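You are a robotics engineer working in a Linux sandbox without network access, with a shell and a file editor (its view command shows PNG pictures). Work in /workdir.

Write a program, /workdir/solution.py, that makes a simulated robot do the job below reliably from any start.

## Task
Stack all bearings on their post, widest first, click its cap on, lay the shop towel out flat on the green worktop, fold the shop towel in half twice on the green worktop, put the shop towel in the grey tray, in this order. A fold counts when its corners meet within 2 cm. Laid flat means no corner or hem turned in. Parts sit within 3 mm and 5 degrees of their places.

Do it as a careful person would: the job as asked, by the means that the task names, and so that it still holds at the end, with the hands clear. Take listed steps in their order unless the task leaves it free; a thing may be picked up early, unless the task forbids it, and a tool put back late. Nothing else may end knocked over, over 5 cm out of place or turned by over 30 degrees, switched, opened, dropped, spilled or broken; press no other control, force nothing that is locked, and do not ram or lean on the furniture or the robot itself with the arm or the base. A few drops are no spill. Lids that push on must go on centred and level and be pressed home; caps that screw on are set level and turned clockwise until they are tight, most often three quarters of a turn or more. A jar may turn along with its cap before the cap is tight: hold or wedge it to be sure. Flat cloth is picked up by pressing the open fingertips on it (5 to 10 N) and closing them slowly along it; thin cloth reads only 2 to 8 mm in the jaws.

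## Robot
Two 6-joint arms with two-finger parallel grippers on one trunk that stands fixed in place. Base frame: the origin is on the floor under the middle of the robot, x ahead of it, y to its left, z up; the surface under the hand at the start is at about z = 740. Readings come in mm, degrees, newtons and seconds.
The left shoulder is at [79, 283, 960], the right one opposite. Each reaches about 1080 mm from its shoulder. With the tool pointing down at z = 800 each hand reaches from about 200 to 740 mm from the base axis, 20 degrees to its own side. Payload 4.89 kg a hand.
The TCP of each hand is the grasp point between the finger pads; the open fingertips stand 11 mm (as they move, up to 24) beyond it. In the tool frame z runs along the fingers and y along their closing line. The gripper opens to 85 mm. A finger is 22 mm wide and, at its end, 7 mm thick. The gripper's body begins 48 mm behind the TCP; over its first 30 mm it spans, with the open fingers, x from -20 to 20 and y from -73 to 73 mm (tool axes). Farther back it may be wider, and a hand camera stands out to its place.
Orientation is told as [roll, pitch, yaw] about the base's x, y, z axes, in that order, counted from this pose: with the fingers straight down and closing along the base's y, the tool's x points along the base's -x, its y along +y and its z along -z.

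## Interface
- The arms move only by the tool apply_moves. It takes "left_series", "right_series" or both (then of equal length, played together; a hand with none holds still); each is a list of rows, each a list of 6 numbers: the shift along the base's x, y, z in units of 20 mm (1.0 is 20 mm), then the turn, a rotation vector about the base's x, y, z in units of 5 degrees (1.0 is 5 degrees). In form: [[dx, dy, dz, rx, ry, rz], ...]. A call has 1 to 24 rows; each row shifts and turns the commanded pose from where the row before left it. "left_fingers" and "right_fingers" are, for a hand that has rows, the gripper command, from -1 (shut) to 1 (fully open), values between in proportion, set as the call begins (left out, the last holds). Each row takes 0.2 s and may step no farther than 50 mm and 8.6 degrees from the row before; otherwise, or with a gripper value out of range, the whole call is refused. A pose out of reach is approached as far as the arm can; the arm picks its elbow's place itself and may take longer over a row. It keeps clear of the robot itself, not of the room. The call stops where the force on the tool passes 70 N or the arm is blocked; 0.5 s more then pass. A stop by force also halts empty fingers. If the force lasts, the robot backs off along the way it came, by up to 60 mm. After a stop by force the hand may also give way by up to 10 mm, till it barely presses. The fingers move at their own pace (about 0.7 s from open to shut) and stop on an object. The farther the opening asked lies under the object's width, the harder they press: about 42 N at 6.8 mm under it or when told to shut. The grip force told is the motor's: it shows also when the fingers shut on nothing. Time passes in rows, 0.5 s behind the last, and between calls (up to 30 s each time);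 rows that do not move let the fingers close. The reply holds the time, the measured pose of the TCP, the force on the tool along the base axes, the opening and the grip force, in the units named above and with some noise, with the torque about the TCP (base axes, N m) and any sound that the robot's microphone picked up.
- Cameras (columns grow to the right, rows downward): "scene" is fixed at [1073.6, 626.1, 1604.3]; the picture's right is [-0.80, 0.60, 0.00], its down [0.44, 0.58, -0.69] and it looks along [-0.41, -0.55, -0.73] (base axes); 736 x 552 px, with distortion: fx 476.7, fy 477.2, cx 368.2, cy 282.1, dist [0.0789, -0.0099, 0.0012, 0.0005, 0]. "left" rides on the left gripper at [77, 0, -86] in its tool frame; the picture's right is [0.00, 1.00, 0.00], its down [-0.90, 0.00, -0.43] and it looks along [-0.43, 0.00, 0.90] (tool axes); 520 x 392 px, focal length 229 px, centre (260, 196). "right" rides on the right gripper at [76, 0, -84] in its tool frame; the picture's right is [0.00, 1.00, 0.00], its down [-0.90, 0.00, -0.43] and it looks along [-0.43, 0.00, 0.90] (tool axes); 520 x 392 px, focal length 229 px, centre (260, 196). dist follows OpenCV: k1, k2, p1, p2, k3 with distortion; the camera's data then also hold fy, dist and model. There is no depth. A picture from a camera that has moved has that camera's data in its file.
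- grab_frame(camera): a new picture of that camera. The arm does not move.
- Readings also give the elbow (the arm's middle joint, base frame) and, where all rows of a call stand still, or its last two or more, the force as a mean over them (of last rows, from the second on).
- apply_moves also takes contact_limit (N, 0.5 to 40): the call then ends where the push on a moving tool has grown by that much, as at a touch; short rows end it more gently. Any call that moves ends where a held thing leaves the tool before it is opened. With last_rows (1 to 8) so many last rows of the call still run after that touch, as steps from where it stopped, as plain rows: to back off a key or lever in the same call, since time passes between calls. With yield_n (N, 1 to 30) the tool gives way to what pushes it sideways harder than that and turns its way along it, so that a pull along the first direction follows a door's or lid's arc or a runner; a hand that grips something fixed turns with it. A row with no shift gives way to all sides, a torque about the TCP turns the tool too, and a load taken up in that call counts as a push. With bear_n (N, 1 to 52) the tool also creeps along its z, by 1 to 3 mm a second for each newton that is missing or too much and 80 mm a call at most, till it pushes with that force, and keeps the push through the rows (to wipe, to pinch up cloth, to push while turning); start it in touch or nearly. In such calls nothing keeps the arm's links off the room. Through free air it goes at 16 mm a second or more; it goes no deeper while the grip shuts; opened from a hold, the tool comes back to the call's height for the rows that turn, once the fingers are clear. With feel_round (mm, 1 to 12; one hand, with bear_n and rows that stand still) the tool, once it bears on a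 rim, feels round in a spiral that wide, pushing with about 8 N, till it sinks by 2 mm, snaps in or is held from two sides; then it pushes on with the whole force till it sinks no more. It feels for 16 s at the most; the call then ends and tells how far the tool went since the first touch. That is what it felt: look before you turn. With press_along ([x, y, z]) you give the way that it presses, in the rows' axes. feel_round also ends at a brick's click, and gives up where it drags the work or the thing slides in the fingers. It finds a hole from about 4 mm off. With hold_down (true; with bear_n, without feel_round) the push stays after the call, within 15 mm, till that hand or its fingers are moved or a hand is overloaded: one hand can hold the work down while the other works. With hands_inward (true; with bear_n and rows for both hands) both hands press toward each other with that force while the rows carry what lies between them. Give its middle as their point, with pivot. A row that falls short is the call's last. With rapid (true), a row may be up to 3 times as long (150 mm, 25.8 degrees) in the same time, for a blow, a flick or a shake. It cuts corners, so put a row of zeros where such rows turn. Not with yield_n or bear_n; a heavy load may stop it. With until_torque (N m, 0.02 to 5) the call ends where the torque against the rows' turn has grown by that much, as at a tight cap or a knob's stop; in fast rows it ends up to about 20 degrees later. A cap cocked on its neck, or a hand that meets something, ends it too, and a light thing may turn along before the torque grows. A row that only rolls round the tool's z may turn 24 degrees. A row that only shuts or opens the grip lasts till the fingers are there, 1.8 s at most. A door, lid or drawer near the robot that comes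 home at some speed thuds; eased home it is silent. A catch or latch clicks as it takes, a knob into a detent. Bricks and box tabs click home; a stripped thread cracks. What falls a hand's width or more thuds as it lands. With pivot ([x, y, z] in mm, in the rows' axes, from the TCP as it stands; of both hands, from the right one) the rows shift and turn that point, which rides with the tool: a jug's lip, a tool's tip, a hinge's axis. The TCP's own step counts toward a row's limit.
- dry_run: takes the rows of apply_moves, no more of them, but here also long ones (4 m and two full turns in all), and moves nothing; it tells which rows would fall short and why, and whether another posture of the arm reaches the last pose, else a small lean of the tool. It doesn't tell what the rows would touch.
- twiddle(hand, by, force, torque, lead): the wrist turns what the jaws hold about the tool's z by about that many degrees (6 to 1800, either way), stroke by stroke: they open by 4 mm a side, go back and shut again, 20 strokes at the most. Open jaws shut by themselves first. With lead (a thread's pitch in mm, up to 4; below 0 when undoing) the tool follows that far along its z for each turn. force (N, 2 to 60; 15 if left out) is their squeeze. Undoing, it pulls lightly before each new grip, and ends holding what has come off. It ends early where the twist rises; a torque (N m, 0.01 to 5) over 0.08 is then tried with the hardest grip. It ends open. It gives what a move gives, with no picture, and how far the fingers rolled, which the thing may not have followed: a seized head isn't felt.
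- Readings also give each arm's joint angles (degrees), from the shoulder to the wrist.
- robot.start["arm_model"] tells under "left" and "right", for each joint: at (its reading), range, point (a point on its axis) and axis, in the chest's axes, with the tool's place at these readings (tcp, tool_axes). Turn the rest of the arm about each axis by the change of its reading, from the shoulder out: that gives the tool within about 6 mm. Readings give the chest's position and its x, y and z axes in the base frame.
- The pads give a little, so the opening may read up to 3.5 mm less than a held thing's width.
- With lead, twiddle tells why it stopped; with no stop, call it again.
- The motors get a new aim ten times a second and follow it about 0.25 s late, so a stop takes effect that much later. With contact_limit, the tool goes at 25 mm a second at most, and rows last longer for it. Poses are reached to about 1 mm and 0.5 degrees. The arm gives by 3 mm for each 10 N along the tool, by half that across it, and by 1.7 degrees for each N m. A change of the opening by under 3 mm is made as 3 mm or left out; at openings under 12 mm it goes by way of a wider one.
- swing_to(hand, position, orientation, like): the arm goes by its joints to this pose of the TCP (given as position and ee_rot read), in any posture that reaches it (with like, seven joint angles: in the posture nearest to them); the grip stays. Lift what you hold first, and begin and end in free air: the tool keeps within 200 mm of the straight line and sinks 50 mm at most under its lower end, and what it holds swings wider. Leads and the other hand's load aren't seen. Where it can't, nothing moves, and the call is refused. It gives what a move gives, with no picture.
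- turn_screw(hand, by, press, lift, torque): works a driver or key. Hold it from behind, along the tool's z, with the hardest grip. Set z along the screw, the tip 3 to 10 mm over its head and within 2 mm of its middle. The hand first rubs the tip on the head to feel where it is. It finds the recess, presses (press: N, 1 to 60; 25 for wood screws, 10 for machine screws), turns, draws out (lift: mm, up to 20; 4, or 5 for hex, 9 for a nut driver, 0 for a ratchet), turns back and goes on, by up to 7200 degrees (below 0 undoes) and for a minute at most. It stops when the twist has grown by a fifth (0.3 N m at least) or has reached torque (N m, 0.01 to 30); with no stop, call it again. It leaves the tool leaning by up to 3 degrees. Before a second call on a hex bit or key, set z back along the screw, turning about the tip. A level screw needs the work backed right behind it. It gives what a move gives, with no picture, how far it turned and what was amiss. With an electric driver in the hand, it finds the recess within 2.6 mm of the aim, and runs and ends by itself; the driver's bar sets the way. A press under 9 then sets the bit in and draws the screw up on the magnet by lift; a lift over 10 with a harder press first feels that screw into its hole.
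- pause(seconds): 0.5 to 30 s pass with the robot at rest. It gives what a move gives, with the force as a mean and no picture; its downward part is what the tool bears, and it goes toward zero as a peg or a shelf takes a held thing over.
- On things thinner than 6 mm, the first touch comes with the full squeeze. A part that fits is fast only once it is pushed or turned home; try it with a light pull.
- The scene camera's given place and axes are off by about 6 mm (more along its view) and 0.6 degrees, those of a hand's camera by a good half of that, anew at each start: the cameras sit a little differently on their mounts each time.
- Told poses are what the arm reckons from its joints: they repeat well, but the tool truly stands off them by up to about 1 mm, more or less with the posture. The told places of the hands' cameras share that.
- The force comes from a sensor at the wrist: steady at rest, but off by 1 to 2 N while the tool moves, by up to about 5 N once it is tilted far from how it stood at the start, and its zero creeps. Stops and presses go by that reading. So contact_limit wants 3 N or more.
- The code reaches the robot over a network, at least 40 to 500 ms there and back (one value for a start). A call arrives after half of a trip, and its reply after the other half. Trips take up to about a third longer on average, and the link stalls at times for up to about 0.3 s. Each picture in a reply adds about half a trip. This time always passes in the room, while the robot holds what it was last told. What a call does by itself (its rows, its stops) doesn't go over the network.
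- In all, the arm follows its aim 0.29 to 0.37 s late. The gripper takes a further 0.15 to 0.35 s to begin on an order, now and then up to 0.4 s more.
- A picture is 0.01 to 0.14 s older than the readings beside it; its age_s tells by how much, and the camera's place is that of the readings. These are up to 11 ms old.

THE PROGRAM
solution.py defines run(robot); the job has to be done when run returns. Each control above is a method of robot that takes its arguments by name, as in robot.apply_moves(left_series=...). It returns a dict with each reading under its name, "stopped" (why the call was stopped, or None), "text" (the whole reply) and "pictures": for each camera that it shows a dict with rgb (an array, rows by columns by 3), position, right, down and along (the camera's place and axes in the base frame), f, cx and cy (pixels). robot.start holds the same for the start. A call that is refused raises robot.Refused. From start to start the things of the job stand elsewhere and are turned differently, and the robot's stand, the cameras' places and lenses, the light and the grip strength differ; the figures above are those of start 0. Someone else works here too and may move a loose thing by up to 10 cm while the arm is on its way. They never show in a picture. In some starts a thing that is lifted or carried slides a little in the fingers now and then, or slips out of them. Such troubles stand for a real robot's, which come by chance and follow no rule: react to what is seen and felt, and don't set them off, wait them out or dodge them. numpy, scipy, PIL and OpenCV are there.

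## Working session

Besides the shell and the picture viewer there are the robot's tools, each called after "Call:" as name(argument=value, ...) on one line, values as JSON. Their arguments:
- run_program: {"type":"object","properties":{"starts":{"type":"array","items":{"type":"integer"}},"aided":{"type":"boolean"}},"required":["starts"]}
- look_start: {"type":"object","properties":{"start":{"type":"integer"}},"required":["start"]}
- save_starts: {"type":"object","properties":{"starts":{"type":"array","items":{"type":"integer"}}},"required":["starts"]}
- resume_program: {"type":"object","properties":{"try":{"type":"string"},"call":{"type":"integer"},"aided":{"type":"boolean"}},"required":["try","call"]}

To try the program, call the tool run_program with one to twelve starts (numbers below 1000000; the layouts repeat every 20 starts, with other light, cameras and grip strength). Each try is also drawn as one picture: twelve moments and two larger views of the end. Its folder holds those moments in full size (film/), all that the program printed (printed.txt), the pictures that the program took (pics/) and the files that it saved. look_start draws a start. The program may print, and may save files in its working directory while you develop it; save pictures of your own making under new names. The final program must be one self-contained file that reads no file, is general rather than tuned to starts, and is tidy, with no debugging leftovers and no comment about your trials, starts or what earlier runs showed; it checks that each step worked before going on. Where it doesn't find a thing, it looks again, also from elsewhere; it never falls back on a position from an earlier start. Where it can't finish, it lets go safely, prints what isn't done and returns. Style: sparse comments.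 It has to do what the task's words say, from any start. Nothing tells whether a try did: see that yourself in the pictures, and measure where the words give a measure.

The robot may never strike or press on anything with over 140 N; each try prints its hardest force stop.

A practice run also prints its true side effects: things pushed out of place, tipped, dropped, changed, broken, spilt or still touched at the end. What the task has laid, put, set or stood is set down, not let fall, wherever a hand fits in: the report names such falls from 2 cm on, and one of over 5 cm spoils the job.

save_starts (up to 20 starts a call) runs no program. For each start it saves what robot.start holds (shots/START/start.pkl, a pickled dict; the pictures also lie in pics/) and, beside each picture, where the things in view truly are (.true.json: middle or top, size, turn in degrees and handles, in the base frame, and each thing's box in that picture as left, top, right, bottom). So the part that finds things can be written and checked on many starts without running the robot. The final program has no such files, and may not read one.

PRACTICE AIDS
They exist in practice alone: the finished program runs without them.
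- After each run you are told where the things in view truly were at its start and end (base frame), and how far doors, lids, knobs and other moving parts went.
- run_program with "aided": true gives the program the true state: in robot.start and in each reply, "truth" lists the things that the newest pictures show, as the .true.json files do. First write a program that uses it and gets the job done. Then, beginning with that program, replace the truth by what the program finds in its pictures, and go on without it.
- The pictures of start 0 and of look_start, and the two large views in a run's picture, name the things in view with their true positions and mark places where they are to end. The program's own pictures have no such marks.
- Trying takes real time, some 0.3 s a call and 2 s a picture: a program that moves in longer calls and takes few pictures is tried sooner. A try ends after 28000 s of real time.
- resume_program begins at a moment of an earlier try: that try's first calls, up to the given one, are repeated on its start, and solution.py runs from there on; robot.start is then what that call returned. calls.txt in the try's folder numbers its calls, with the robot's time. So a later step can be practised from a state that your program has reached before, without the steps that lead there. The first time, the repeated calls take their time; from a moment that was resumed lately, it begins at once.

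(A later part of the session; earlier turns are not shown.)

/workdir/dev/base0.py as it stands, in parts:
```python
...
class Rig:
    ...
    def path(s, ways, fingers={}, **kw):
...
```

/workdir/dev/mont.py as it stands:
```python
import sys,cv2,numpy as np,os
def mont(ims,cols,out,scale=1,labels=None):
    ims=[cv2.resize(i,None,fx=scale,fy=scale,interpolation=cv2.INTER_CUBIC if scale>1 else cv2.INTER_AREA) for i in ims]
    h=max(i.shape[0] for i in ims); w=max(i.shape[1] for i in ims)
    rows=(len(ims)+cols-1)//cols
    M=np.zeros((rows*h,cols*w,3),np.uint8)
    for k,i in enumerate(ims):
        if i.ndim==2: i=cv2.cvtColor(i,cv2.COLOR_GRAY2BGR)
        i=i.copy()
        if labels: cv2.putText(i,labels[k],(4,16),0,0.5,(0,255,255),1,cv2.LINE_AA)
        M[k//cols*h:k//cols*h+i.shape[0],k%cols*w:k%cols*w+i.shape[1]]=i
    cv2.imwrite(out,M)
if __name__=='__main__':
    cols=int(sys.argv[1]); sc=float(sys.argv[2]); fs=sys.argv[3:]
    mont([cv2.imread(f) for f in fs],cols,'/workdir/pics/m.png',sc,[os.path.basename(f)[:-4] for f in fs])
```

View /workdir/pics/m.png

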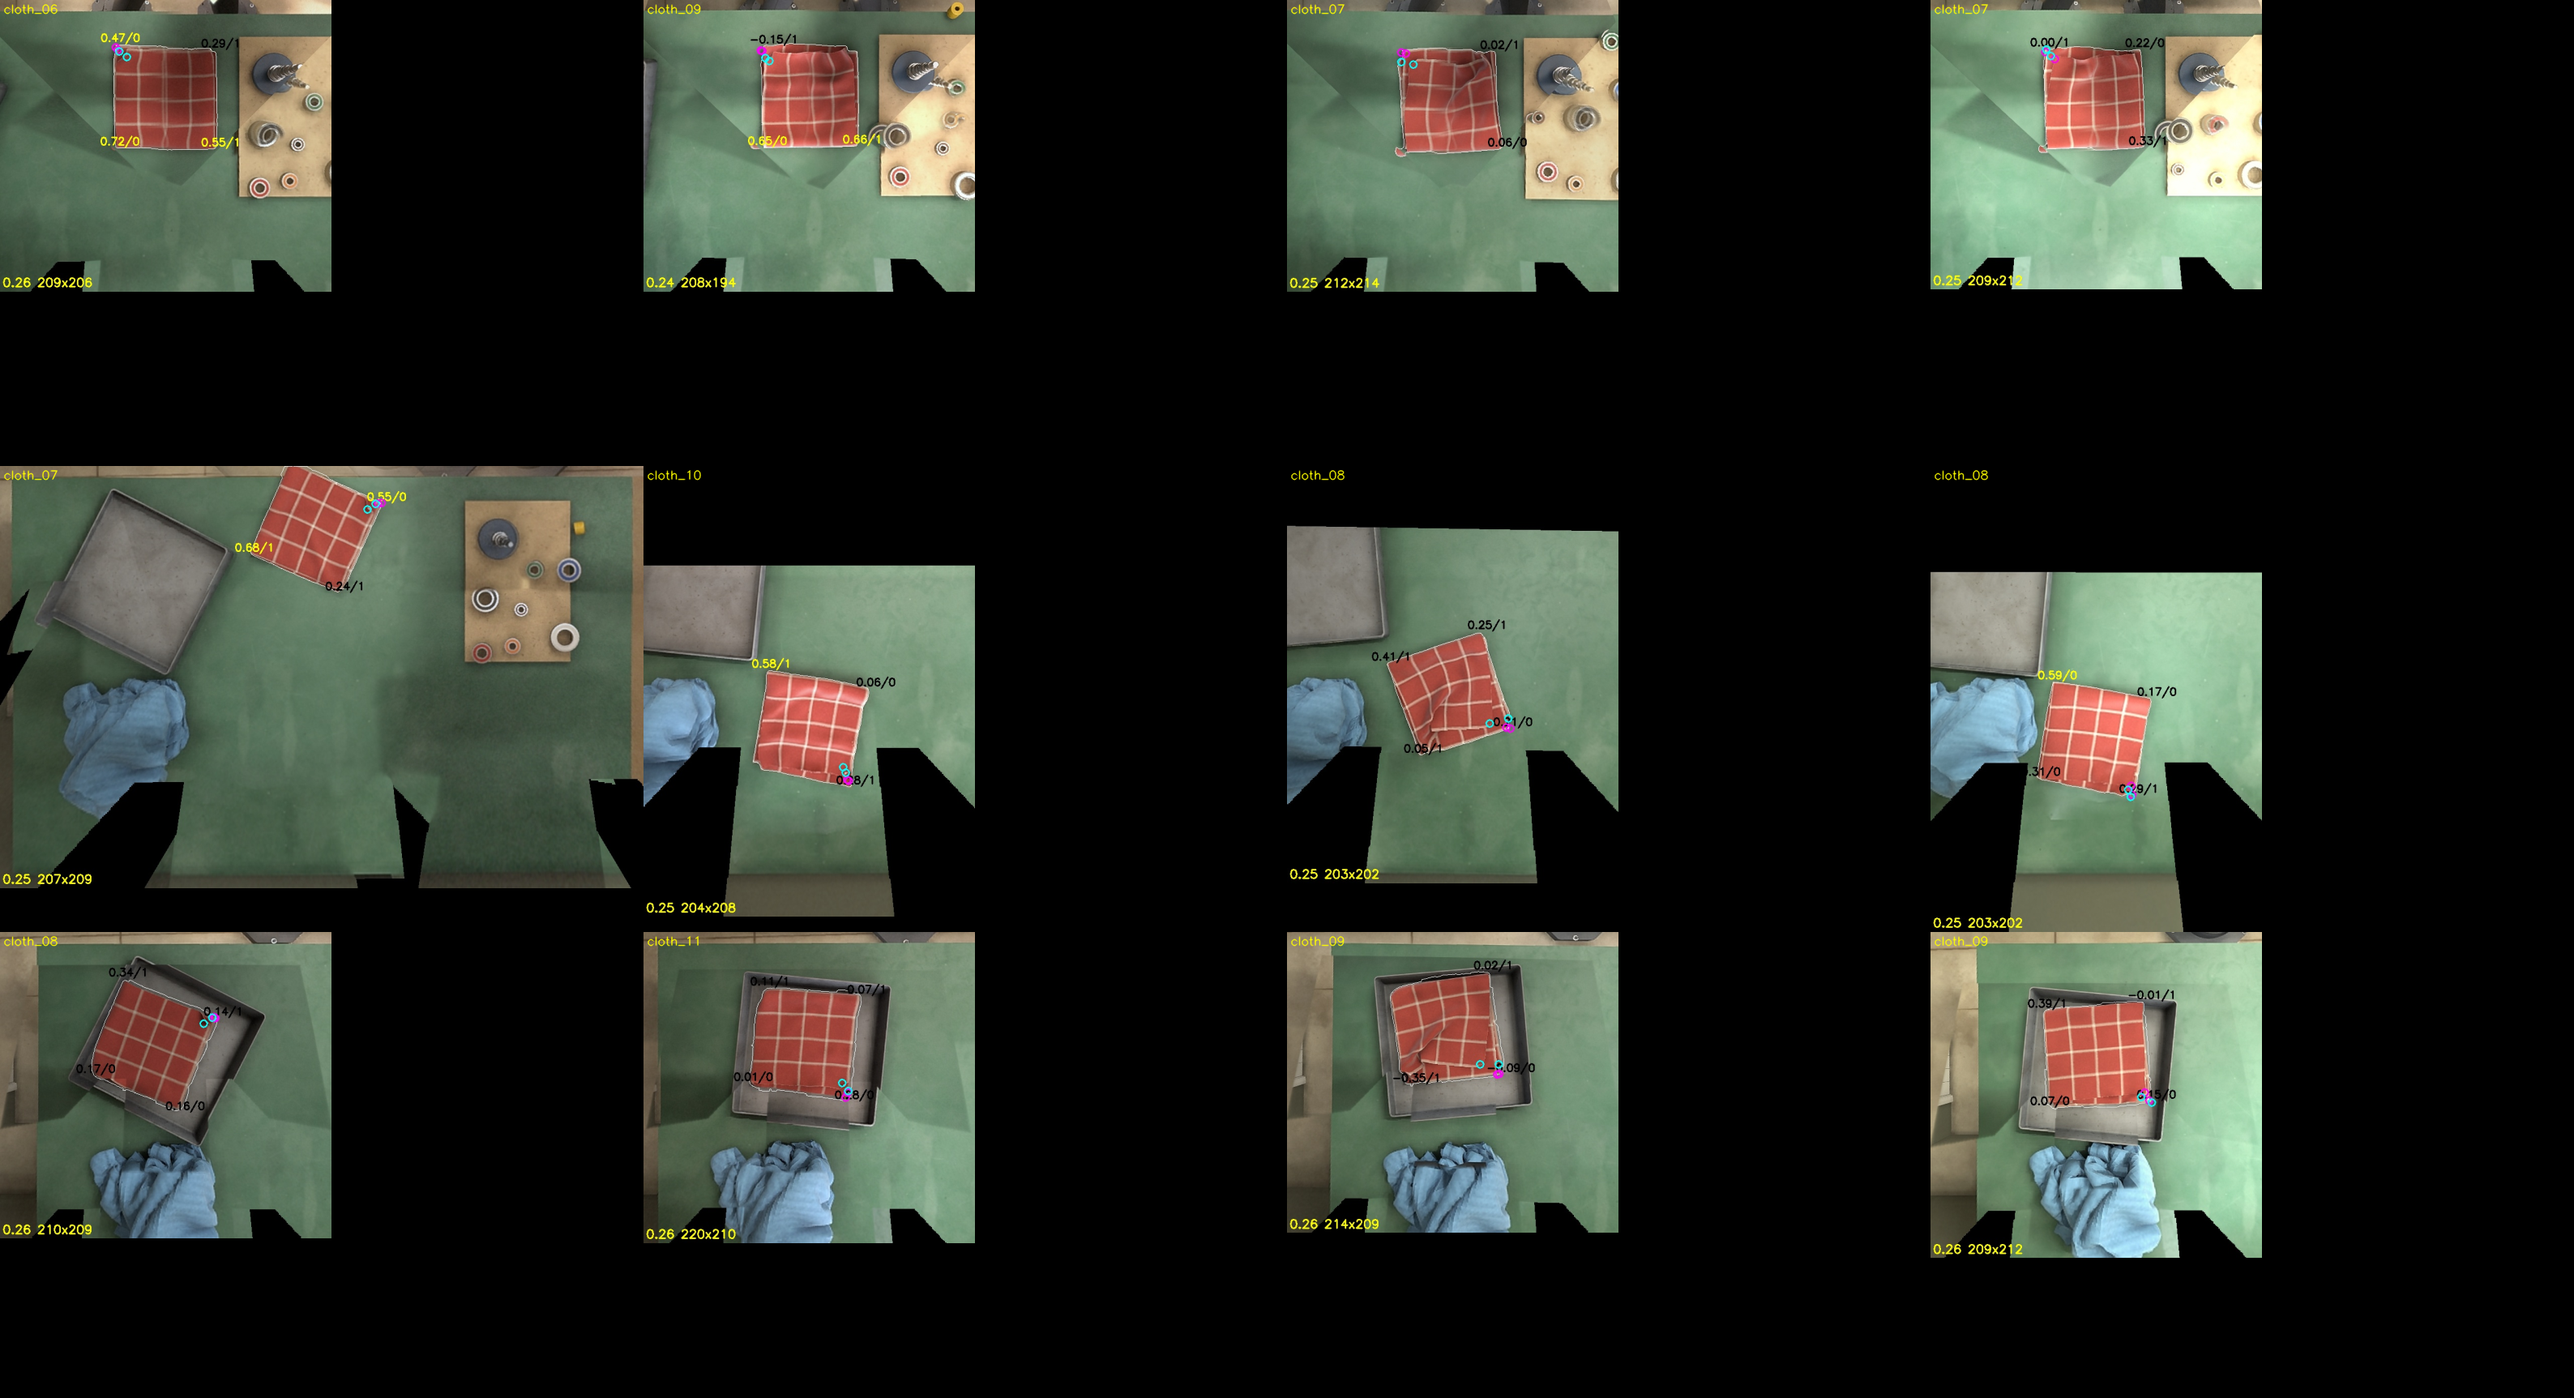

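```bash
cd /workdir && for s in 61 63 64 69; do echo "== $s"; grep -E "^(survey|spread|   taut|smooth|slide)" runs/035_start$s/log.txt | cut -c1-170; done; python - <<'EOF'
import sys, glob, cv2
sys.path.insert(0,'dev')
from mont import mont
ims=[];labs=[]
for s in (61,63,64,69):
    fs=sorted(glob.glob(f'runs/035_start{s}/cloth_*.jpg'))[:11]
    for k in range(11):
        if k<len(fs):
            im=cv2.imread(fs[k]); sc=230/max(im.shape[:2]); im=cv2.resize(im,None,fx=sc,fy=sc,interpolation=cv2.INTER_AREA)
        else: im=ims[0]*0
        ims.append(im); labs.append(f'{s}/{k}')
mont(ims,11,'pics/m.png',1,labs)
EOF
```

```text
== 61
survey 0 12.4 0.28 0.72 [ 69. 236. 182. 257.] [19.7 11.9 13.5  3.1] [ 590.6 -238.3] 6.75 97.67
spread [(array([ 687., -126.]), 1, 1.0), (array([ 492., -194.]), None, 0.12)] [166. -42.] True
   taut 323.8 ['left', 'right']
survey 1 56.7 0.44 0.66 [273. 392. 344. 337.] [16.1  2.4 72.4  inf] [ 765.2 -245.3] 32.49 41.23
spread [(array([819., -61.]), 1, 0.6), (array([ 576., -233.]), 0, 1.0)] [ 55. -39.] True
   taut 322.6 ['left', 'right']
survey 2 95.6 0.76 0.84 [311. 311. 354. 401.] [ 2.9  5.6  0.  11.7] [ 676.8 -175.4] -7.67 45.56
spread [(array([534., -47.]), None, 0.11), (array([ 472., -315.]), 1, 1.0)] [ 72. -85.] True
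   taut 270.5 ['left', 'right']
survey 3 140.1 0.88 0.9 [379. 337. 313. 397.] [ 8.3  1.7  0.  17.2] [ 648.4 -155.2] -4.09 -17.59
spread [(array([ 453., -321.]), 0, 1.0), (array([ 803., -345.]), 1, 0.6)] [  10. -154.] True
   taut 330.86 ['left', 'right']
survey 4 181.5 0.97 0.98 [399. 396. 397. 383.] [ 4.3 13.5  4.5 24.6] [ 635.6 -231.8] 1.64 5.94
smooth [433.4 -38.1] 13.53 left 0 60
smooth [829. -28.] 4.49 left 0 60
smooth [ 829.3 -424.8] 24.62 right 0 60
survey 5 228.2 0.98 0.98 [402. 395. 400. 396.] [ 6.1  7.1  4.2 18.3] [ 648.8 -243.2] 1.31 -3.82
spread [(array([826., -56.]), 0, 0.88), (array([465., -65.]), 1, 0.8)] [179.   1.] True
   taut 354.8 ['left', 'right']
survey 6 275.3 0.97 0.97 [396. 393. 388. 398.] [ 5.9 14.9  2.3 23.4] [ 639.  -209.5] -1.91 28.58
smooth [449.  -4.] 14.94 left 0 60
smooth [841.1 -24.1] 2.3 left 0 60
smooth [ 832.3 -412.2] 23.44 right 0 60
survey 7 324.0 0.98 0.97 [401. 399. 393. 397.] [ 5.9 17.8  3.   6. ] [ 617.1 -182.5] -0.61 1.73
spread [(array([ 434., -362.]), 0, 0.83), (array([ 796., -368.]), 1, 0.83)] [   3. -181.] True
   taut 360.6 ['left', 'right']
== 63
survey 0 14.2 0.27 0.77 [134. 229. 214. 220.] [ 0.   5.2 16.4 16. ] [ 652.8 -341.9] 2.9 53.13
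spread alone right [ 758. -239.] False
   taut 0.0 ['right']
survey 1 49.1 0.34 0.56 [142. 402. 193. 487.] [37.4  0.   inf 25. ] [ 599.3 -209.2] 11.16 50.21
spread [(array([ 527., -132.]), None, 0.2), (array([ 807., -237.]), 1, 0.6)] [-70. -70.] False
   taut 317.7 ['left', 'right']
survey 2 85.7 0.55 0.62 [415. 190. 779. 469.] [  inf   1.9  92.7 236. ] [ 684.9 -195.8] -0.17 -40.36
spread [(array([699.,   9.]), None, 0.18), (array([ 816., -401.]), 1, 0.6)] [-16. -16.] False
   taut 0.0 ['right']
survey 3 141.0 0.38 0.68 [154. 441. 216. 463.] [ 0.7 10.   inf 74.8] [ 589.4 -217.1] 14.95 17.13
spread [(array([ 523., -153.]), None, 0.04), (array([ 382., -241.]), 0, 0.52)] [102. -44.] True
   taut 159.01 ['left', 'right']
survey 4 185.4 0.42 0.73 [377. 371. 307. 248.] [  1.8 108.9   inf   4.5] [ 695.1 -199.5] 6.2 31.26
spread [(array([ 556., -100.]), None, 0.14), (array([ 608., -350.]), 0, 1.0)] [ 16. -89.] True
   taut 289.8 ['left', 'right']
survey 5 225.4 0.82 0.93 [321. 392. 345. 394.] [ 4.   7.2 10.4  9.3] [ 634.3 -230.1] -2.62 43.34
spread [(array([728., -91.]), None, -0.01), (array([ 806., -385.]), 0, 0.76)] [-15. -15.] False
   taut 302.6 ['left', 'right']
== 64
survey 0 15.9 0.29 0.75 [192. 160. 262. 204.] [10.2  2.2 12.  21.4] [ 625.4 -142.6] -32.47 83.81
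spread [(array([721., -72.]), 1, 1.0), (array([ 649., -276.]), None, 0.11)] [19. 19.] False
   taut 297.8 ['left', 'right']
survey 1 60.5 0.94 0.96 [390. 397. 371. 377.] [ 2.4  2.1 15.5  9.2] [ 638.7 -139. ] 2.75 12.37
smooth [828.5  63.5] 15.54 left 0 60
smooth [ 833.8 -307.5] 9.2 right 0 60
survey 2 95.4 0.95 0.98 [386. 392. 377. 384.] [ 2.4  1.5  7.6 10.2] [ 657.6 -156.2] 2.19 0.86
spread [(array([828.,  27.]), 0, 0.78), (array([470.,  13.]), 1, 0.96)] [179.  -4.] True
   taut 346.7 ['left', 'right']
survey 3 148.1 0.95 0.95 [400. 395. 388. 375.] [ 1.7  6.4 20.1  3.4] [ 646.8 -118.2] 3.42 28.69
smooth [833.   91.8] 20.1 left 0 60
smooth [ 849.1 -296.3] 3.35 right 0 60
survey 4 185.1 0.96 0.96 [400. 395. 387. 377.] [2.  5.8 2.3 1.9] [ 647.6 -118.5] 3.57 28.7
spread [(array([458.,  53.]), 1, 0.83), (array([ 489., -313.]), 0, 0.94)] [ 89. -97.] True
   taut 351.9 ['left', 'right']
survey 5 227.4 0.94 0.95 [402. 375. 380. 394.] [10.1 20.   0.  15. ] [ 638.5 -104.6] -1.4 25.4
smooth [461.6  99.9] 19.99 left 0 60
smooth [835.5  71.7] 0.0 left 0 60
smooth [ 830.  -308.7] 15.03 right 0 60
survey 6 278.0 0.95 0.96 [402. 377. 380. 394.] [ 8.9 20.9  0.   3.6] [ 638.6 -104.8] -1.49 25.39
spread [(array([ 455., -280.]), 0, 0.75), (array([ 815., -292.]), 1, 0.9)] [  -0. -180.] True
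   taut 336.62 ['left', 'right']
survey 7 319.8 0.9 0.95 [392. 366. 396. 366.] [ 3.1 18.3  2.7  5.8] [ 621.2 -119.1] 1.7 28.98
spread [(array([780.,  70.]), 1, 0.74), (array([ 708., -291.]), None, -0.01)] [11. 11.] False
   taut 338.21 ['left', 'right']
survey 8 360.8 0.75 0.86 [349. 368. 381. 362.] [ 6.9 20.7  9.4  inf] [ 690. -147.] 13.45 18.63
spread [(array([808.,  57.]), 1, 0.6), (array([500., -41.]), None, 0.1)] [182. -54.] True
   taut 318.13 ['left', 'right']
== 69
survey 0 17.0 0.28 0.73 [121. 264. 203. 221.] [ 0.  18.1 24.2 11.1] [ 590.7 -129.9] 42.83 35.03
spread [(array([610.,  25.]), 1, 0.81), (array([ 477., -113.]), None, 0.1)] [140.   9.] True
   taut 245.9 ['left', 'right']
survey 1 63.0 0.51 0.74 [318. 339. 280. 292.] [ inf  7.   1.  12.6] [ 703.6 -198.3] 15.85 79.99
spread [(array([807., -22.]), 1, 0.6), (array([ 519., -104.]), 0, 1.0)] [190. -25.] True
   taut 293.83 ['left', 'right']
survey 2 109.3 0.82 0.95 [331. 386. 357. 388.] [ 3.2 14.2 13.8 12.6] [ 637.8 -143.9] -0.96 49.83
spread [(array([466., -12.]), None, 0.15), (array([ 457., -300.]), 1, 1.0)] [ 83. -87.] True
   taut 284.9 ['left', 'right']
survey 3 152.3 0.85 0.89 [386. 355. 325. 393.] [ 8.1 12.   9.6 13.4] [ 659.1 -106.9] -6.88 -26.9
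spread [(array([ 458., -258.]), 0, 0.95), (array([ 814., -285.]), 1, 0.6)] [  23. -207.] True
   taut 325.84 ['left', 'right']
survey 4 203.4 0.95 0.95 [396. 385. 364. 345.] [1.  3.3 7.2 2.5] [ 653.5 -170.8] 3.33 -2.53
spread [(array([463.,   3.]), 1, 1.0), (array([ 485., -291.]), None, -0.01)] [86. -4.] True
   taut 292.9 ['left', 'right']
survey 5 247.4 0.93 0.95 [357. 395. 376. 372.] [ 0.4  5.6 14.4  9.7] [ 644.2 -185.5] 3.07 -8.61
spread [(array([452., -17.]), 0, 1.0), (array([813.,  -9.]), 1, 0.6)] [-91. -91.] False
   taut 337.1 ['left', 'right']
```

View /workdir/pics/m.png

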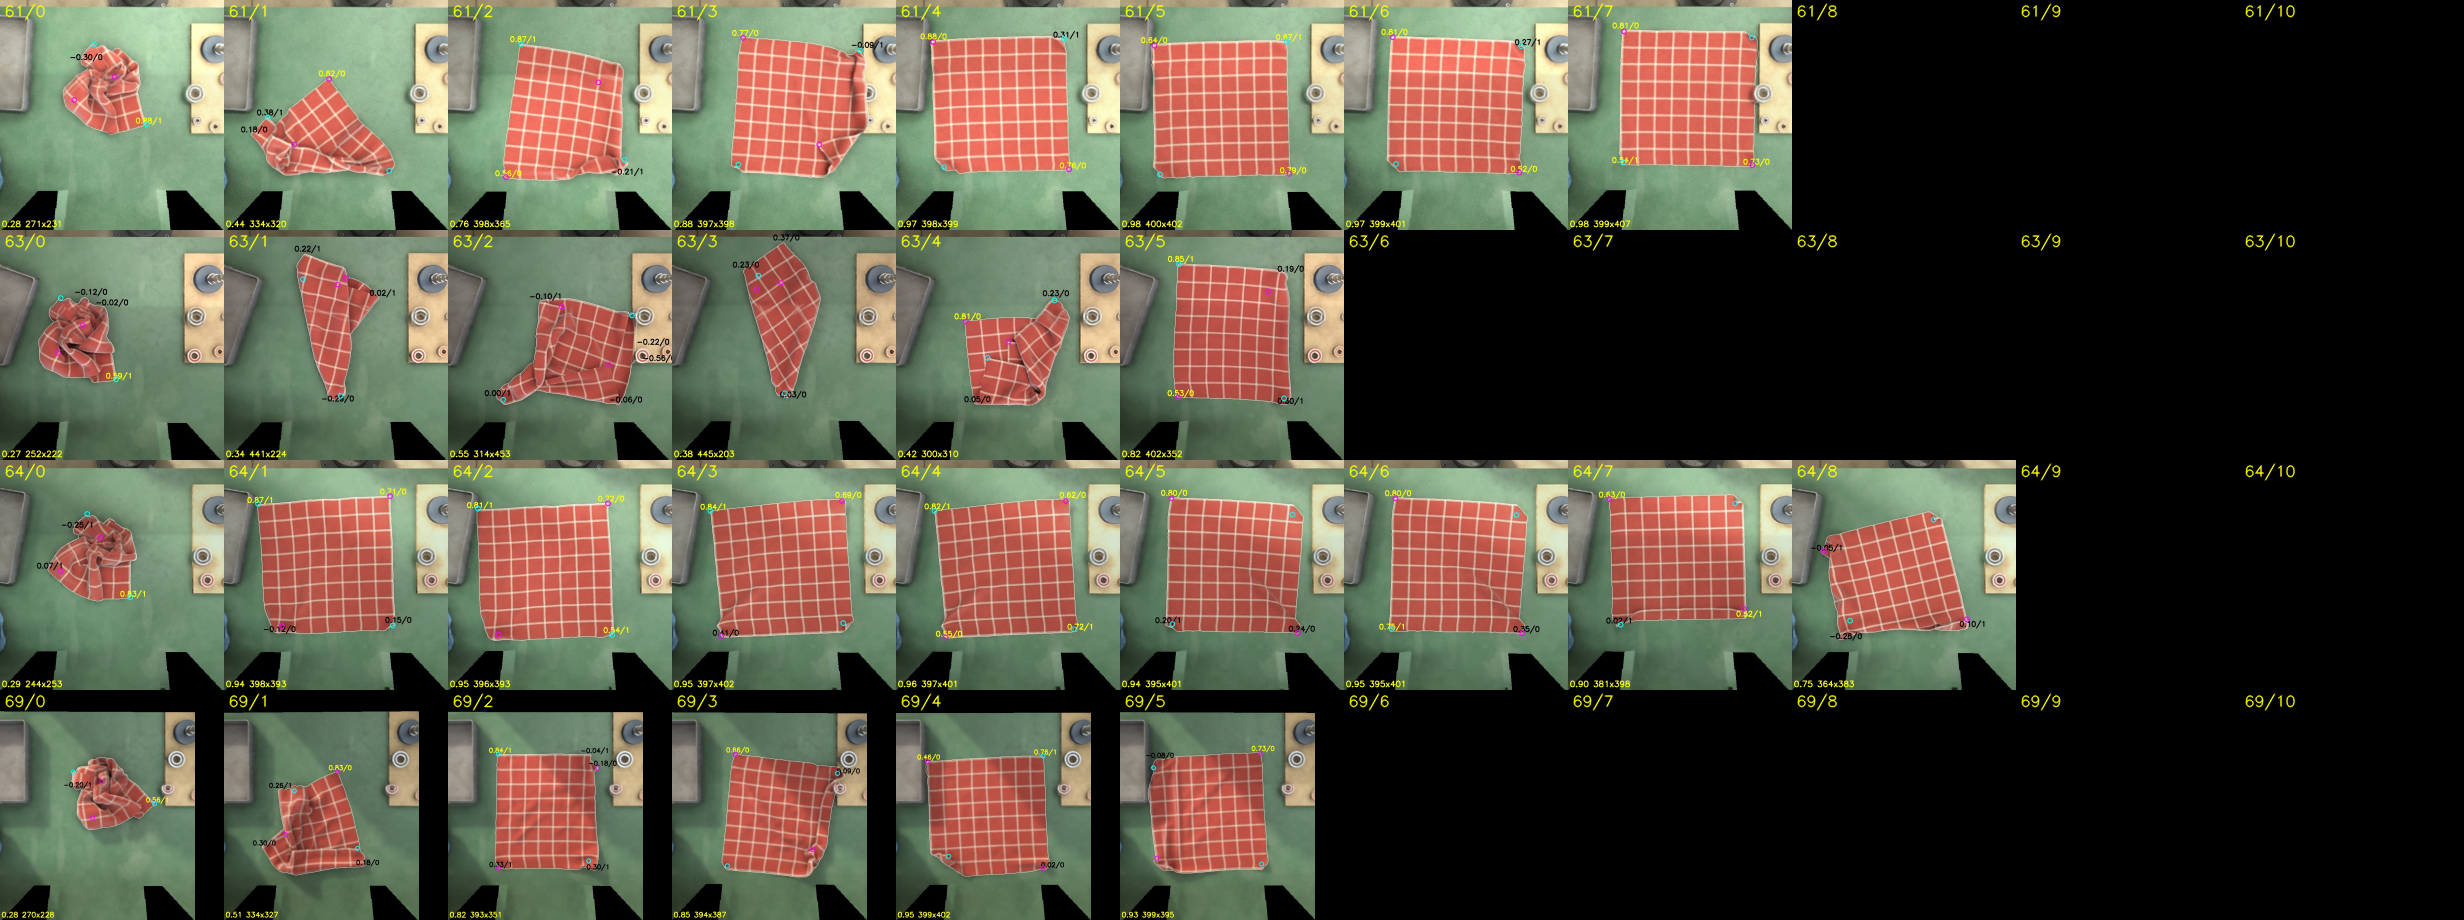

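```bash
cd /workdir && wc -l src/*.py && cat src/p0_head.py src/p1_rig.py
```

```text
  112 src/p0_head.py
  131 src/p1_rig.py
  204 src/p2_view.py
  315 src/p3_parts.py
  389 src/p4_stack.py
  152 src/p5_cloth.py
  193 src/p6_towel.py
  176 src/p7_flat.py
  191 src/p8_fold.py
   30 src/p9_main.py
 1893 total
"""Stack the bearings, cap the post, then flatten, fold and put away the shop towel."""
import itertools
from types import SimpleNamespace as Item

import cv2
import numpy as np
from scipy import ndimage
from scipy.optimize import least_squares, linear_sum_assignment
from scipy.signal import fftconvolve
from scipy.spatial.transform import Rotation

HANDS = ("left", "right")
SIDE = {"left": 1, "right": -1}
WIDE_OPEN = dict.fromkeys(HANDS, 85)
ARM_BASE = {hand: np.array([60.0, 420.0 * SIDE[hand]]) for hand in HANDS}
REACH = 910.0
FINGERS_DOWN = np.diag([-1.0, 1.0, -1.0])
UP = np.array([0.0, 0.0, 1.0])
TOP = 740.0


class Unfinished(Exception):
    """A step of the job cannot be completed."""


def norm(v):
    return float(np.linalg.norm(v))


def unit(v):
    return np.asarray(v, float) / max(norm(v), 1e-9)


def wrap(angle, period=360.0):
    return (angle + period / 2) % period - period / 2


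def heading(v):
    return float(np.degrees(np.arctan2(v[1], v[0])))


def direction(angle):
    return np.array([np.cos(np.radians(angle)), np.sin(np.radians(angle))])


def perp(v):
    return np.array([-v[1], v[0]])


def scatter(points):
    return max(norm(a - b) for a, b in itertools.combinations(points, 2))


def pose(xy, z, yaw=0.0, pitch=0.0, roll=0.0):
    return np.array([xy[0], xy[1], z, roll, pitch, yaw], float)


def axes(p):
    return Rotation.from_euler("xyz", p[3:], degrees=True).as_matrix() @ FINGERS_DOWN


def oriented(position, tool, yaw):
    """The pose with these tool axes, its yaw counted near a given one."""
    angles = Rotation.from_matrix(tool @ FINGERS_DOWN).as_euler("xyz", degrees=True)
    return np.r_[position, angles[:2], yaw + wrap(angles[2] - yaw)]


def placed(p, grasped, point):
    """The pose moved so that a point given in the tool frame comes to a place."""
    return np.r_[point - axes(p) @ grasped, p[3:]]


def slant(normal):
    return float(np.degrees(np.arccos(np.clip(normal[2], -1, 1))))


def shifted(p, dx=0.0, dy=0.0, dz=0.0):
    return p + np.array([dx, dy, dz, 0, 0, 0])


def at_height(p, z):
    return shifted(p, dz=z - p[2])


def eased(n):
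    t = np.arange(1, n + 1) / n
    return t - 0.7 * np.sin(2 * np.pi * t) / (2 * np.pi)


def tip_reach(opening):
    """How far the fingertips stand beyond the TCP; they swing on 57 mm links."""
    return 57 * np.sqrt(1 - (opening / 114 - 0.105) ** 2) - 32.7


def tips(p, opening=0.0):
    return p[:3] + tip_reach(opening) * axes(p)[:, 2]


def by_tips(xy, z, yaw, pitch=0.0, roll=0.0):
    """The pose that brings the shut fingertips to a point."""
    p = pose(xy, z, yaw, pitch, roll)
    return shifted(p, *(-tip_reach(0) * axes(p)[:, 2]))


def backed(p, distance):
    return shifted(p, *(-distance * axes(p)[:, 2]))


def turned(v, angle):
    return v[0] * direction(angle) + v[1] * direction(angle + 90)


# Balls that wrap a hand above its fingers: middles in the tool frame, and radii.
HAND_BALLS = np.array([(0, 0, -15, 22), (0, 48, -62, 27), (0, -48, -62, 27), (0, 0, -110, 48), (0, 0, -170, 50),
                       (0, 0, -230, 55), (50, 0, -110, 25), (77, 0, -92, 27)], float)


def balls(p):
    return p[:3] + HAND_BALLS[:, :3] @ axes(p).T


def hands_apart(left, right):
    gaps = np.linalg.norm(balls(left)[:, None] - balls(right), axis=-1) - HAND_BALLS[:, 3:] - HAND_BALLS[:, 3]
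    return gaps.min() > 6


class Rig:
    """The two arms, driven by absolute poses [x, y, z, roll, pitch, yaw]."""

    def __init__(self, robot):
        self.robot = robot
        self.state = robot.start
        self.sounds = ""
        self.mount = {hand: np.zeros(6) for hand in HANDS}
        self.gain = {hand: np.ones(3) for hand in HANDS}

    def pose(self, hand):
        p = np.array([*self.state[hand + "_position"], *self.state[hand + "_ee_rot"]], float)
        arm = -SIDE[hand] * self.state[hand + "_joint angles"][0]
        p[5] = arm + wrap(p[5] - arm)
        return p

    def opening(self, hand):
        return self.state[hand + "_opening"]

    def force(self, hand):
        return np.array(self.state.get(hand + "_mean force", self.state[hand + "_ft_force"]), float)

    @staticmethod
    def neutral_yaw(hand, xy):
        """The yaw at which the wrist is in the middle of its travel."""
        arm = xy[:2] - ARM_BASE[hand]
        return heading(arm) + SIDE[hand] * np.degrees(np.arcsin(min(0.9, 127 / norm(arm))))

    def rows(self, ways, step, turn):
        """Rows that take each hand through its poses, all hands in step."""
        ways = {hand: [self.pose(hand), *np.atleast_2d(way)] for hand, way in ways.items()}
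        rows = {hand: [] for hand in ways}
        for k in range(len(next(iter(ways.values()))) - 1):
            legs = [way[k + 1] - way[k] for way in ways.values()]
            n = int(max(np.ceil(max(norm(d[:3]) / step, 1.15 * norm(d[3:]) / turn, 1)) for d in legs))
            for hand, way in ways.items():
                points = np.linspace(way[k], way[k + 1], n + 1)
                    twist = Rotation.from_matrix(axes(b) @ axes(a).T).as_rotvec(degrees=True)
                    rows[hand].append([float(v) for v in (*(b[:3] - a[:3]) / 20, *twist / 5)])
        return rows

    def play(self, rows, fingers=None, **options):
        count = len(next(iter(rows.values())))
        for first in range(0, count, 24):
            call = {hand + "_series": series[first:first + 24] for hand, series in rows.items()}
            for hand, opening in (fingers or {}).items():
                call[hand + "_fingers"] = float(np.clip(opening / 42.5 - 1, -1, 1))
            self.state = self.robot.apply_moves(**call, **options)
            self.sounds += str(self.state.get("heard", ""))
            dbg_move(self, rows, fingers, options)
            if self.state["stopped"]:
                return False
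        return True

    def move(self, ways, fingers=None, step=48.0, turn=8.4, **options):
        """True unless the move was stopped on the way."""
        return self.play(self.rows(ways, step, turn), fingers, **options)

    def travel(self, ways, fingers=None):
        """A brisk move through free air; True if every hand got there."""
        self.move(ways, fingers, step=70.0, turn=18.0, rapid=True)
        return self.arrived(ways)

    def follow(self, ways, **options):
        """Moves along paths to their ends, even if a hand loses its load on the way."""
        for _ in range(3):
            self.move(ways, **options)
            if self.arrived(ways):
                return True
            gone = np.argmin(sum(np.linalg.norm(np.array(way) - self.pose(hand), axis=1) for hand, way in ways.items()))
            ways = {hand: way[min(gone + 1, len(way) - 1):] for hand, way in ways.items()}
        return False

    def arrived(self, ways, within=8.0):
        return all(norm(self.pose(hand) - np.atleast_2d(way)[-1]) < within for hand, way in ways.items())

    def stay(self, hands, rows=1, fingers=None, **options):
        return self.play({hand: [[0.0] * 6] * rows for hand in hands}, fingers, **options)

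    def grip(self, fingers, **options):
        return self.stay(fingers, 1, fingers, **options)

    def reaches(self, ways, alone=False):
        """Whether the arms could follow these poses, clear of each other."""
        legs = len(np.atleast_2d(next(iter(ways.values()))))
        left, right = (np.vstack([self.pose(hand), ways.get(hand, [self.pose(hand)] * legs)]) for hand in HANDS)
        for k, t in itertools.product(range(0 if alone else legs), (0.25, 0.5, 0.75, 1.0)):
            if not hands_apart(left[k] + t * (left[k + 1] - left[k]), right[k] + t * (right[k + 1] - right[k])):
                dbg("   hands meet", k, t)
                return False
        for step, turn in ((150, 45), (300, 90), (900, 170)):
            rows = self.rows(ways, step, turn)
            if len(next(iter(rows.values()))) <= max(24, legs):
                break
        try:
            reply = self.robot.dry_run(**{hand + "_series": series for hand, series in rows.items()})
        except self.robot.Refused:
            return False
        dbg_if("fall short" in reply["text"], "   dry:", reply["text"][:170])
        return "fall short" not in reply["text"]

    def calibrate(self, hand):
        """Finds how the hand's camera sits and sees colours, unless that is known; the fingers must be fully open."""
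        if not self.mount[hand].any():
            view = self.look(hand)
            self.mount[hand] = view.mount_error()
            self.gain[hand] *= view.balance()

    def look(self, hand):
        reply = self.robot.grab_frame(camera=hand)
        dbg_truth(reply)
        picture = reply["pictures"][hand]
        rgb = np.clip(picture["rgb"] * self.gain[hand] + 0.5, 0, 255).astype(np.uint8)
        return View({**picture, "rgb": rgb}, self.pose(hand), self.opening(hand)).remounted(self.mount[hand])
```

```bash
cd /workdir && cat src/p5_cloth.py
```

```text
TOWEL = 400.0
CHECK = 50.0
STRIPE = 5.0


def cloth_mask(plan):
    """The largest patch of red checks, with the pale stripes along its hems."""
    red, yellow, light = chroma(plan.rgb)
    core = morph((red > 0.075) & (yellow < 0.55 * red) & plan.seen, cv2.MORPH_OPEN, 5)
    core = ndimage.binary_fill_holes(largest(morph(core, cv2.MORPH_CLOSE, 17)))
    if not core.any():
        return core
    rim = morph(core, cv2.MORPH_DILATE, 13) & (red > -0.005) & (yellow < np.maximum(0.085, 0.8 * red)) & plan.seen
    rim &= (red > 0.03) | (light > np.median(light[core]))
    return ndimage.binary_fill_holes(largest(morph(core | rim, cv2.MORPH_OPEN, 3)))


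class Cloth:
    """The towel's outline in a plan, and the corners that lie free on the worktop."""

    def __init__(self, plan):
        self.plan, self.mask = plan, cloth_mask(plan)
        self.found = self.whole = self.mask.sum() > 0.04 * TOWEL ** 2
        if not self.found:
            return
        self.whole = plan.seen[morph(self.mask, cv2.MORPH_DILATE, 7)].all() and not (
            self.mask[[0, -1]].any() or self.mask[:, [0, -1]].any())
        self.points = plan.place(np.argwhere(self.mask))
        self.centre = self.points.mean(0)
        self.cover = len(self.points) / TOWEL ** 2
        self.box = rectangle(plan.outline(self.mask))
        self.fill = len(self.points) / self.box.sides.prod()
        self.edge = self.evenly(plan.outline(self.mask))
        self.stripes = self.paleness()
        self.corners = self.free_corners()
        self.frame = [self.box_corner(*signs) for signs in ((-1, -1), (-1, 1), (1, 1), (1, -1))]
        self.sides = [norm(a.tip - b.tip) for a, b in zip(self.frame, self.frame[1:] + self.frame[:1])]

    def paleness(self):
        """A mix of red and green in which towel and worktop are equally dark and the stripes stand out."""
        rgb = cv2.GaussianBlur(self.plan.rgb, (0, 0), 0.8)
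        beside = morph(self.mask, cv2.MORPH_DILATE, 25) & ~self.mask & self.plan.seen
        contrast = np.median(rgb[self.mask], 0) - np.median(rgb[beside], 0)
        mix = np.clip(contrast[0] / max(-contrast[1], 1.0), 1.0, 4.0)
        return np.log(rgb[..., 0] + mix * rgb[..., 1] + 20)

    @staticmethod
    def evenly(outline):
        """The outline smoothed, anticlockwise, one point a millimetre."""
        if cv2.contourArea(outline.astype(np.float32), True) < 0:
            outline = outline[::-1]
        outline = ndimage.gaussian_filter1d(outline, 1.2, axis=0, mode="wrap")
        closed = np.vstack([outline, outline[:1]])
        run = np.r_[0, np.cumsum(np.linalg.norm(np.diff(closed, axis=0), axis=1))]
        at = np.arange(0, run[-1], 1.0)
        return np.stack([np.interp(at, run, closed[:, k]) for k in (0, 1)], 1)

    def around(self, point, radius=35):
        """The way into the cloth from a point of its outline, and the share of cloth about it."""
        near = self.points[np.linalg.norm(self.points - point, axis=1) < radius]
        return unit(near.mean(0) - point), len(near) / (np.pi * radius ** 2)

    def box_corner(self, *signs):
        """Where the two hems near a corner of the box would meet, and how far the cloth falls short of it."""
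        inward = -np.array(signs)[:, None] * self.box.axes
        rough = self.box.centre - self.box.sides / 2 @ inward
        local = (self.edge - rough) @ inward.T
        lines = []
        for k in (0, 1):
            hem = self.edge[(local[:, k] > 38) & (local[:, k] < 140) & (local[:, 1 - k] < np.minimum(local[:, k], 50))]
            if len(hem) < 40:
                return Item(tip=rough, hems=inward, inward=unit(inward.sum(0)), end=rough, blunt=np.inf)
            line = cv2.fitLine(hem.astype(np.float32), cv2.DIST_L1, 0, 0.01, 0.01).ravel().astype(float)
            lines.append((line[2:], line[:2] * np.sign(line[:2] @ inward[k])))
        (a, u), (b, v) = lines
        tip = a + u * np.linalg.lstsq(np.c_[u, -v], b - a, rcond=None)[0][0]
        end = self.edge[np.linalg.norm(self.edge - tip, axis=1).argmin()]
        blunt = norm(end - tip) * (self.plan.values(self.mask * 1.0, tip[None])[0] < 0.5)
        return Item(tip=tip, hems=np.array([u, v]), inward=unit(u + v), end=end, blunt=blunt)

    def free_corners(self):
        edge, n = self.edge, len(self.edge)
        ahead, behind = np.roll(edge, -25, 0) - edge, np.roll(edge, 25, 0) - edge
        angle = (np.degrees(np.arctan2(behind[:, 1], behind[:, 0]) - np.arctan2(ahead[:, 1], ahead[:, 0]))) % 360
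        corners = []
        for k in np.flatnonzero((angle == ndimage.minimum_filter1d(angle, 31, mode="wrap")) & (angle < 125)):
            lines, bent = [], 0.0
            for way in (1, -1):
                arm = edge[(k + way * np.arange(6, 38)) % n]
                along = np.linalg.svd(arm - arm.mean(0))[2][0]
                along = along * np.sign(along @ (arm[-1] - arm[0]))
                lines.append((arm.mean(0), along))
                bent = max(bent, float(np.std((arm - arm.mean(0)) @ perp(along))))
            (a, u), (b, v) = lines
            skew = abs(np.degrees(np.arcsin(np.clip(u @ v, -1, 1))))
            if skew > 28 or bent > 2.5:
                continue
            tip = a + u * np.linalg.solve(np.c_[u, -v], b - a)[0]
            blunt = norm(tip - edge[k])
            match, lined = self.pattern(tip, u, v)
            quality = match - 0.008 * skew - 0.08 * bent - 0.03 * max(0.0, blunt - 3)
            corners.append(Item(tip=tip, hems=(u, v), inward=unit(u + v), kind=sum(lined) % 2, quality=quality))
        return sorted(corners, key=lambda c: -c.quality)

    def pattern(self, tip, u, v):
        """How well the checks fit a true corner here, and which of its hems carry a stripe."""
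        s = np.arange(1.5, 64.0)
        patch = tip + s[:, None, None] * u + s[None, :, None] * v
        valid = self.plan.values(self.mask.astype(np.float32), patch) > 0.99
        if valid.mean() < 0.5:
            return 0.0, (0, 0)
        seen = self.plan.values(self.stripes, patch)
        seen = seen - ndimage.gaussian_filter(seen * valid, 9) / (ndimage.gaussian_filter(valid * 1.0, 9) + 1e-6)
        seen = seen[valid] - seen[valid].mean()
        best = (0.0, (0, 0))
        for lined in itertools.product((0, 1), repeat=2):
            for slack in itertools.product((-2.0, 0.0, 2.0), repeat=2):
                bands = []
                for has, off in zip(lined, slack):
                    middles = (STRIPE / 2 + 0.5, CHECK + 2 + off) if has else (CHECK - 1 + off,)
                    bands.append(sum(np.exp(-0.5 * ((s - m) / 2.6) ** 2) for m in middles))
                model = np.maximum(bands[0][:, None], bands[1][None, :])[valid]
                best = max(best, (float(unit(model - model.mean()) @ unit(seen)), lined))
        return best

    def top_corner(self, corner):
        """Where the checks of the uppermost layer put its corner, near a given one."""
        offsets, across, lines = np.arange(-24.0, 25), np.arange(26.0, 116, 3), []
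        for u, v in (corner.hems, corner.hems[::-1]):
            slopes = np.linspace(-0.12, 0.12, 9)
            depth = offsets[:, None, None, None] + slopes[:, None, None] * across + np.array([[CHECK + 1], [2 * CHECK + 1]])
            on, before, behind = (self.plan.values(self.stripes, corner.tip + (depth[..., None] + aside) * u + across[:, None] * v)
                                  for aside in (0, -7, 7))
            fit = (on - np.maximum(before, behind)).mean((2, 3))
            best, slope_index = np.unravel_index(fit.argmax(), fit.shape)
            lines.append(offsets[best] + slopes[slope_index] * 35)
        return corner.tip + np.array(lines) @ corner.hems


def corner_seen(view, corner, z):
    """A corner of the towel as a near view shows its hems, or None if there is none close to where it is expected."""
    plan = Plan([view], corner.tip - 110, corner.tip + 110, z)
    mask, steps, shift = cloth_mask(plan) * 1.0, np.arange(-40.0, 40), np.zeros(2)
    for k in (0, 1):
        rays = corner.tip + np.arange(28.0, 70, 2)[:, None, None] * corner.hems[1 - k] + steps[:, None] * corner.hems[k]
        inside, seen = plan.values(mask, rays) > 0.5, plan.values(plan.seen * 1.0, rays) > 0.99
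        first = inside.argmax(1)
        clear = (first > 4) & seen[np.arange(len(first)), first - 4]
        shift[k] = np.median(steps[first[clear]]) - 0.5 if clear.sum() > 4 else np.nan
    if np.isnan(shift).all():
        return None
    return Item(**{**vars(corner), "tip": corner.tip + np.nan_to_num(shift) @ corner.hems, "shift": shift})
```

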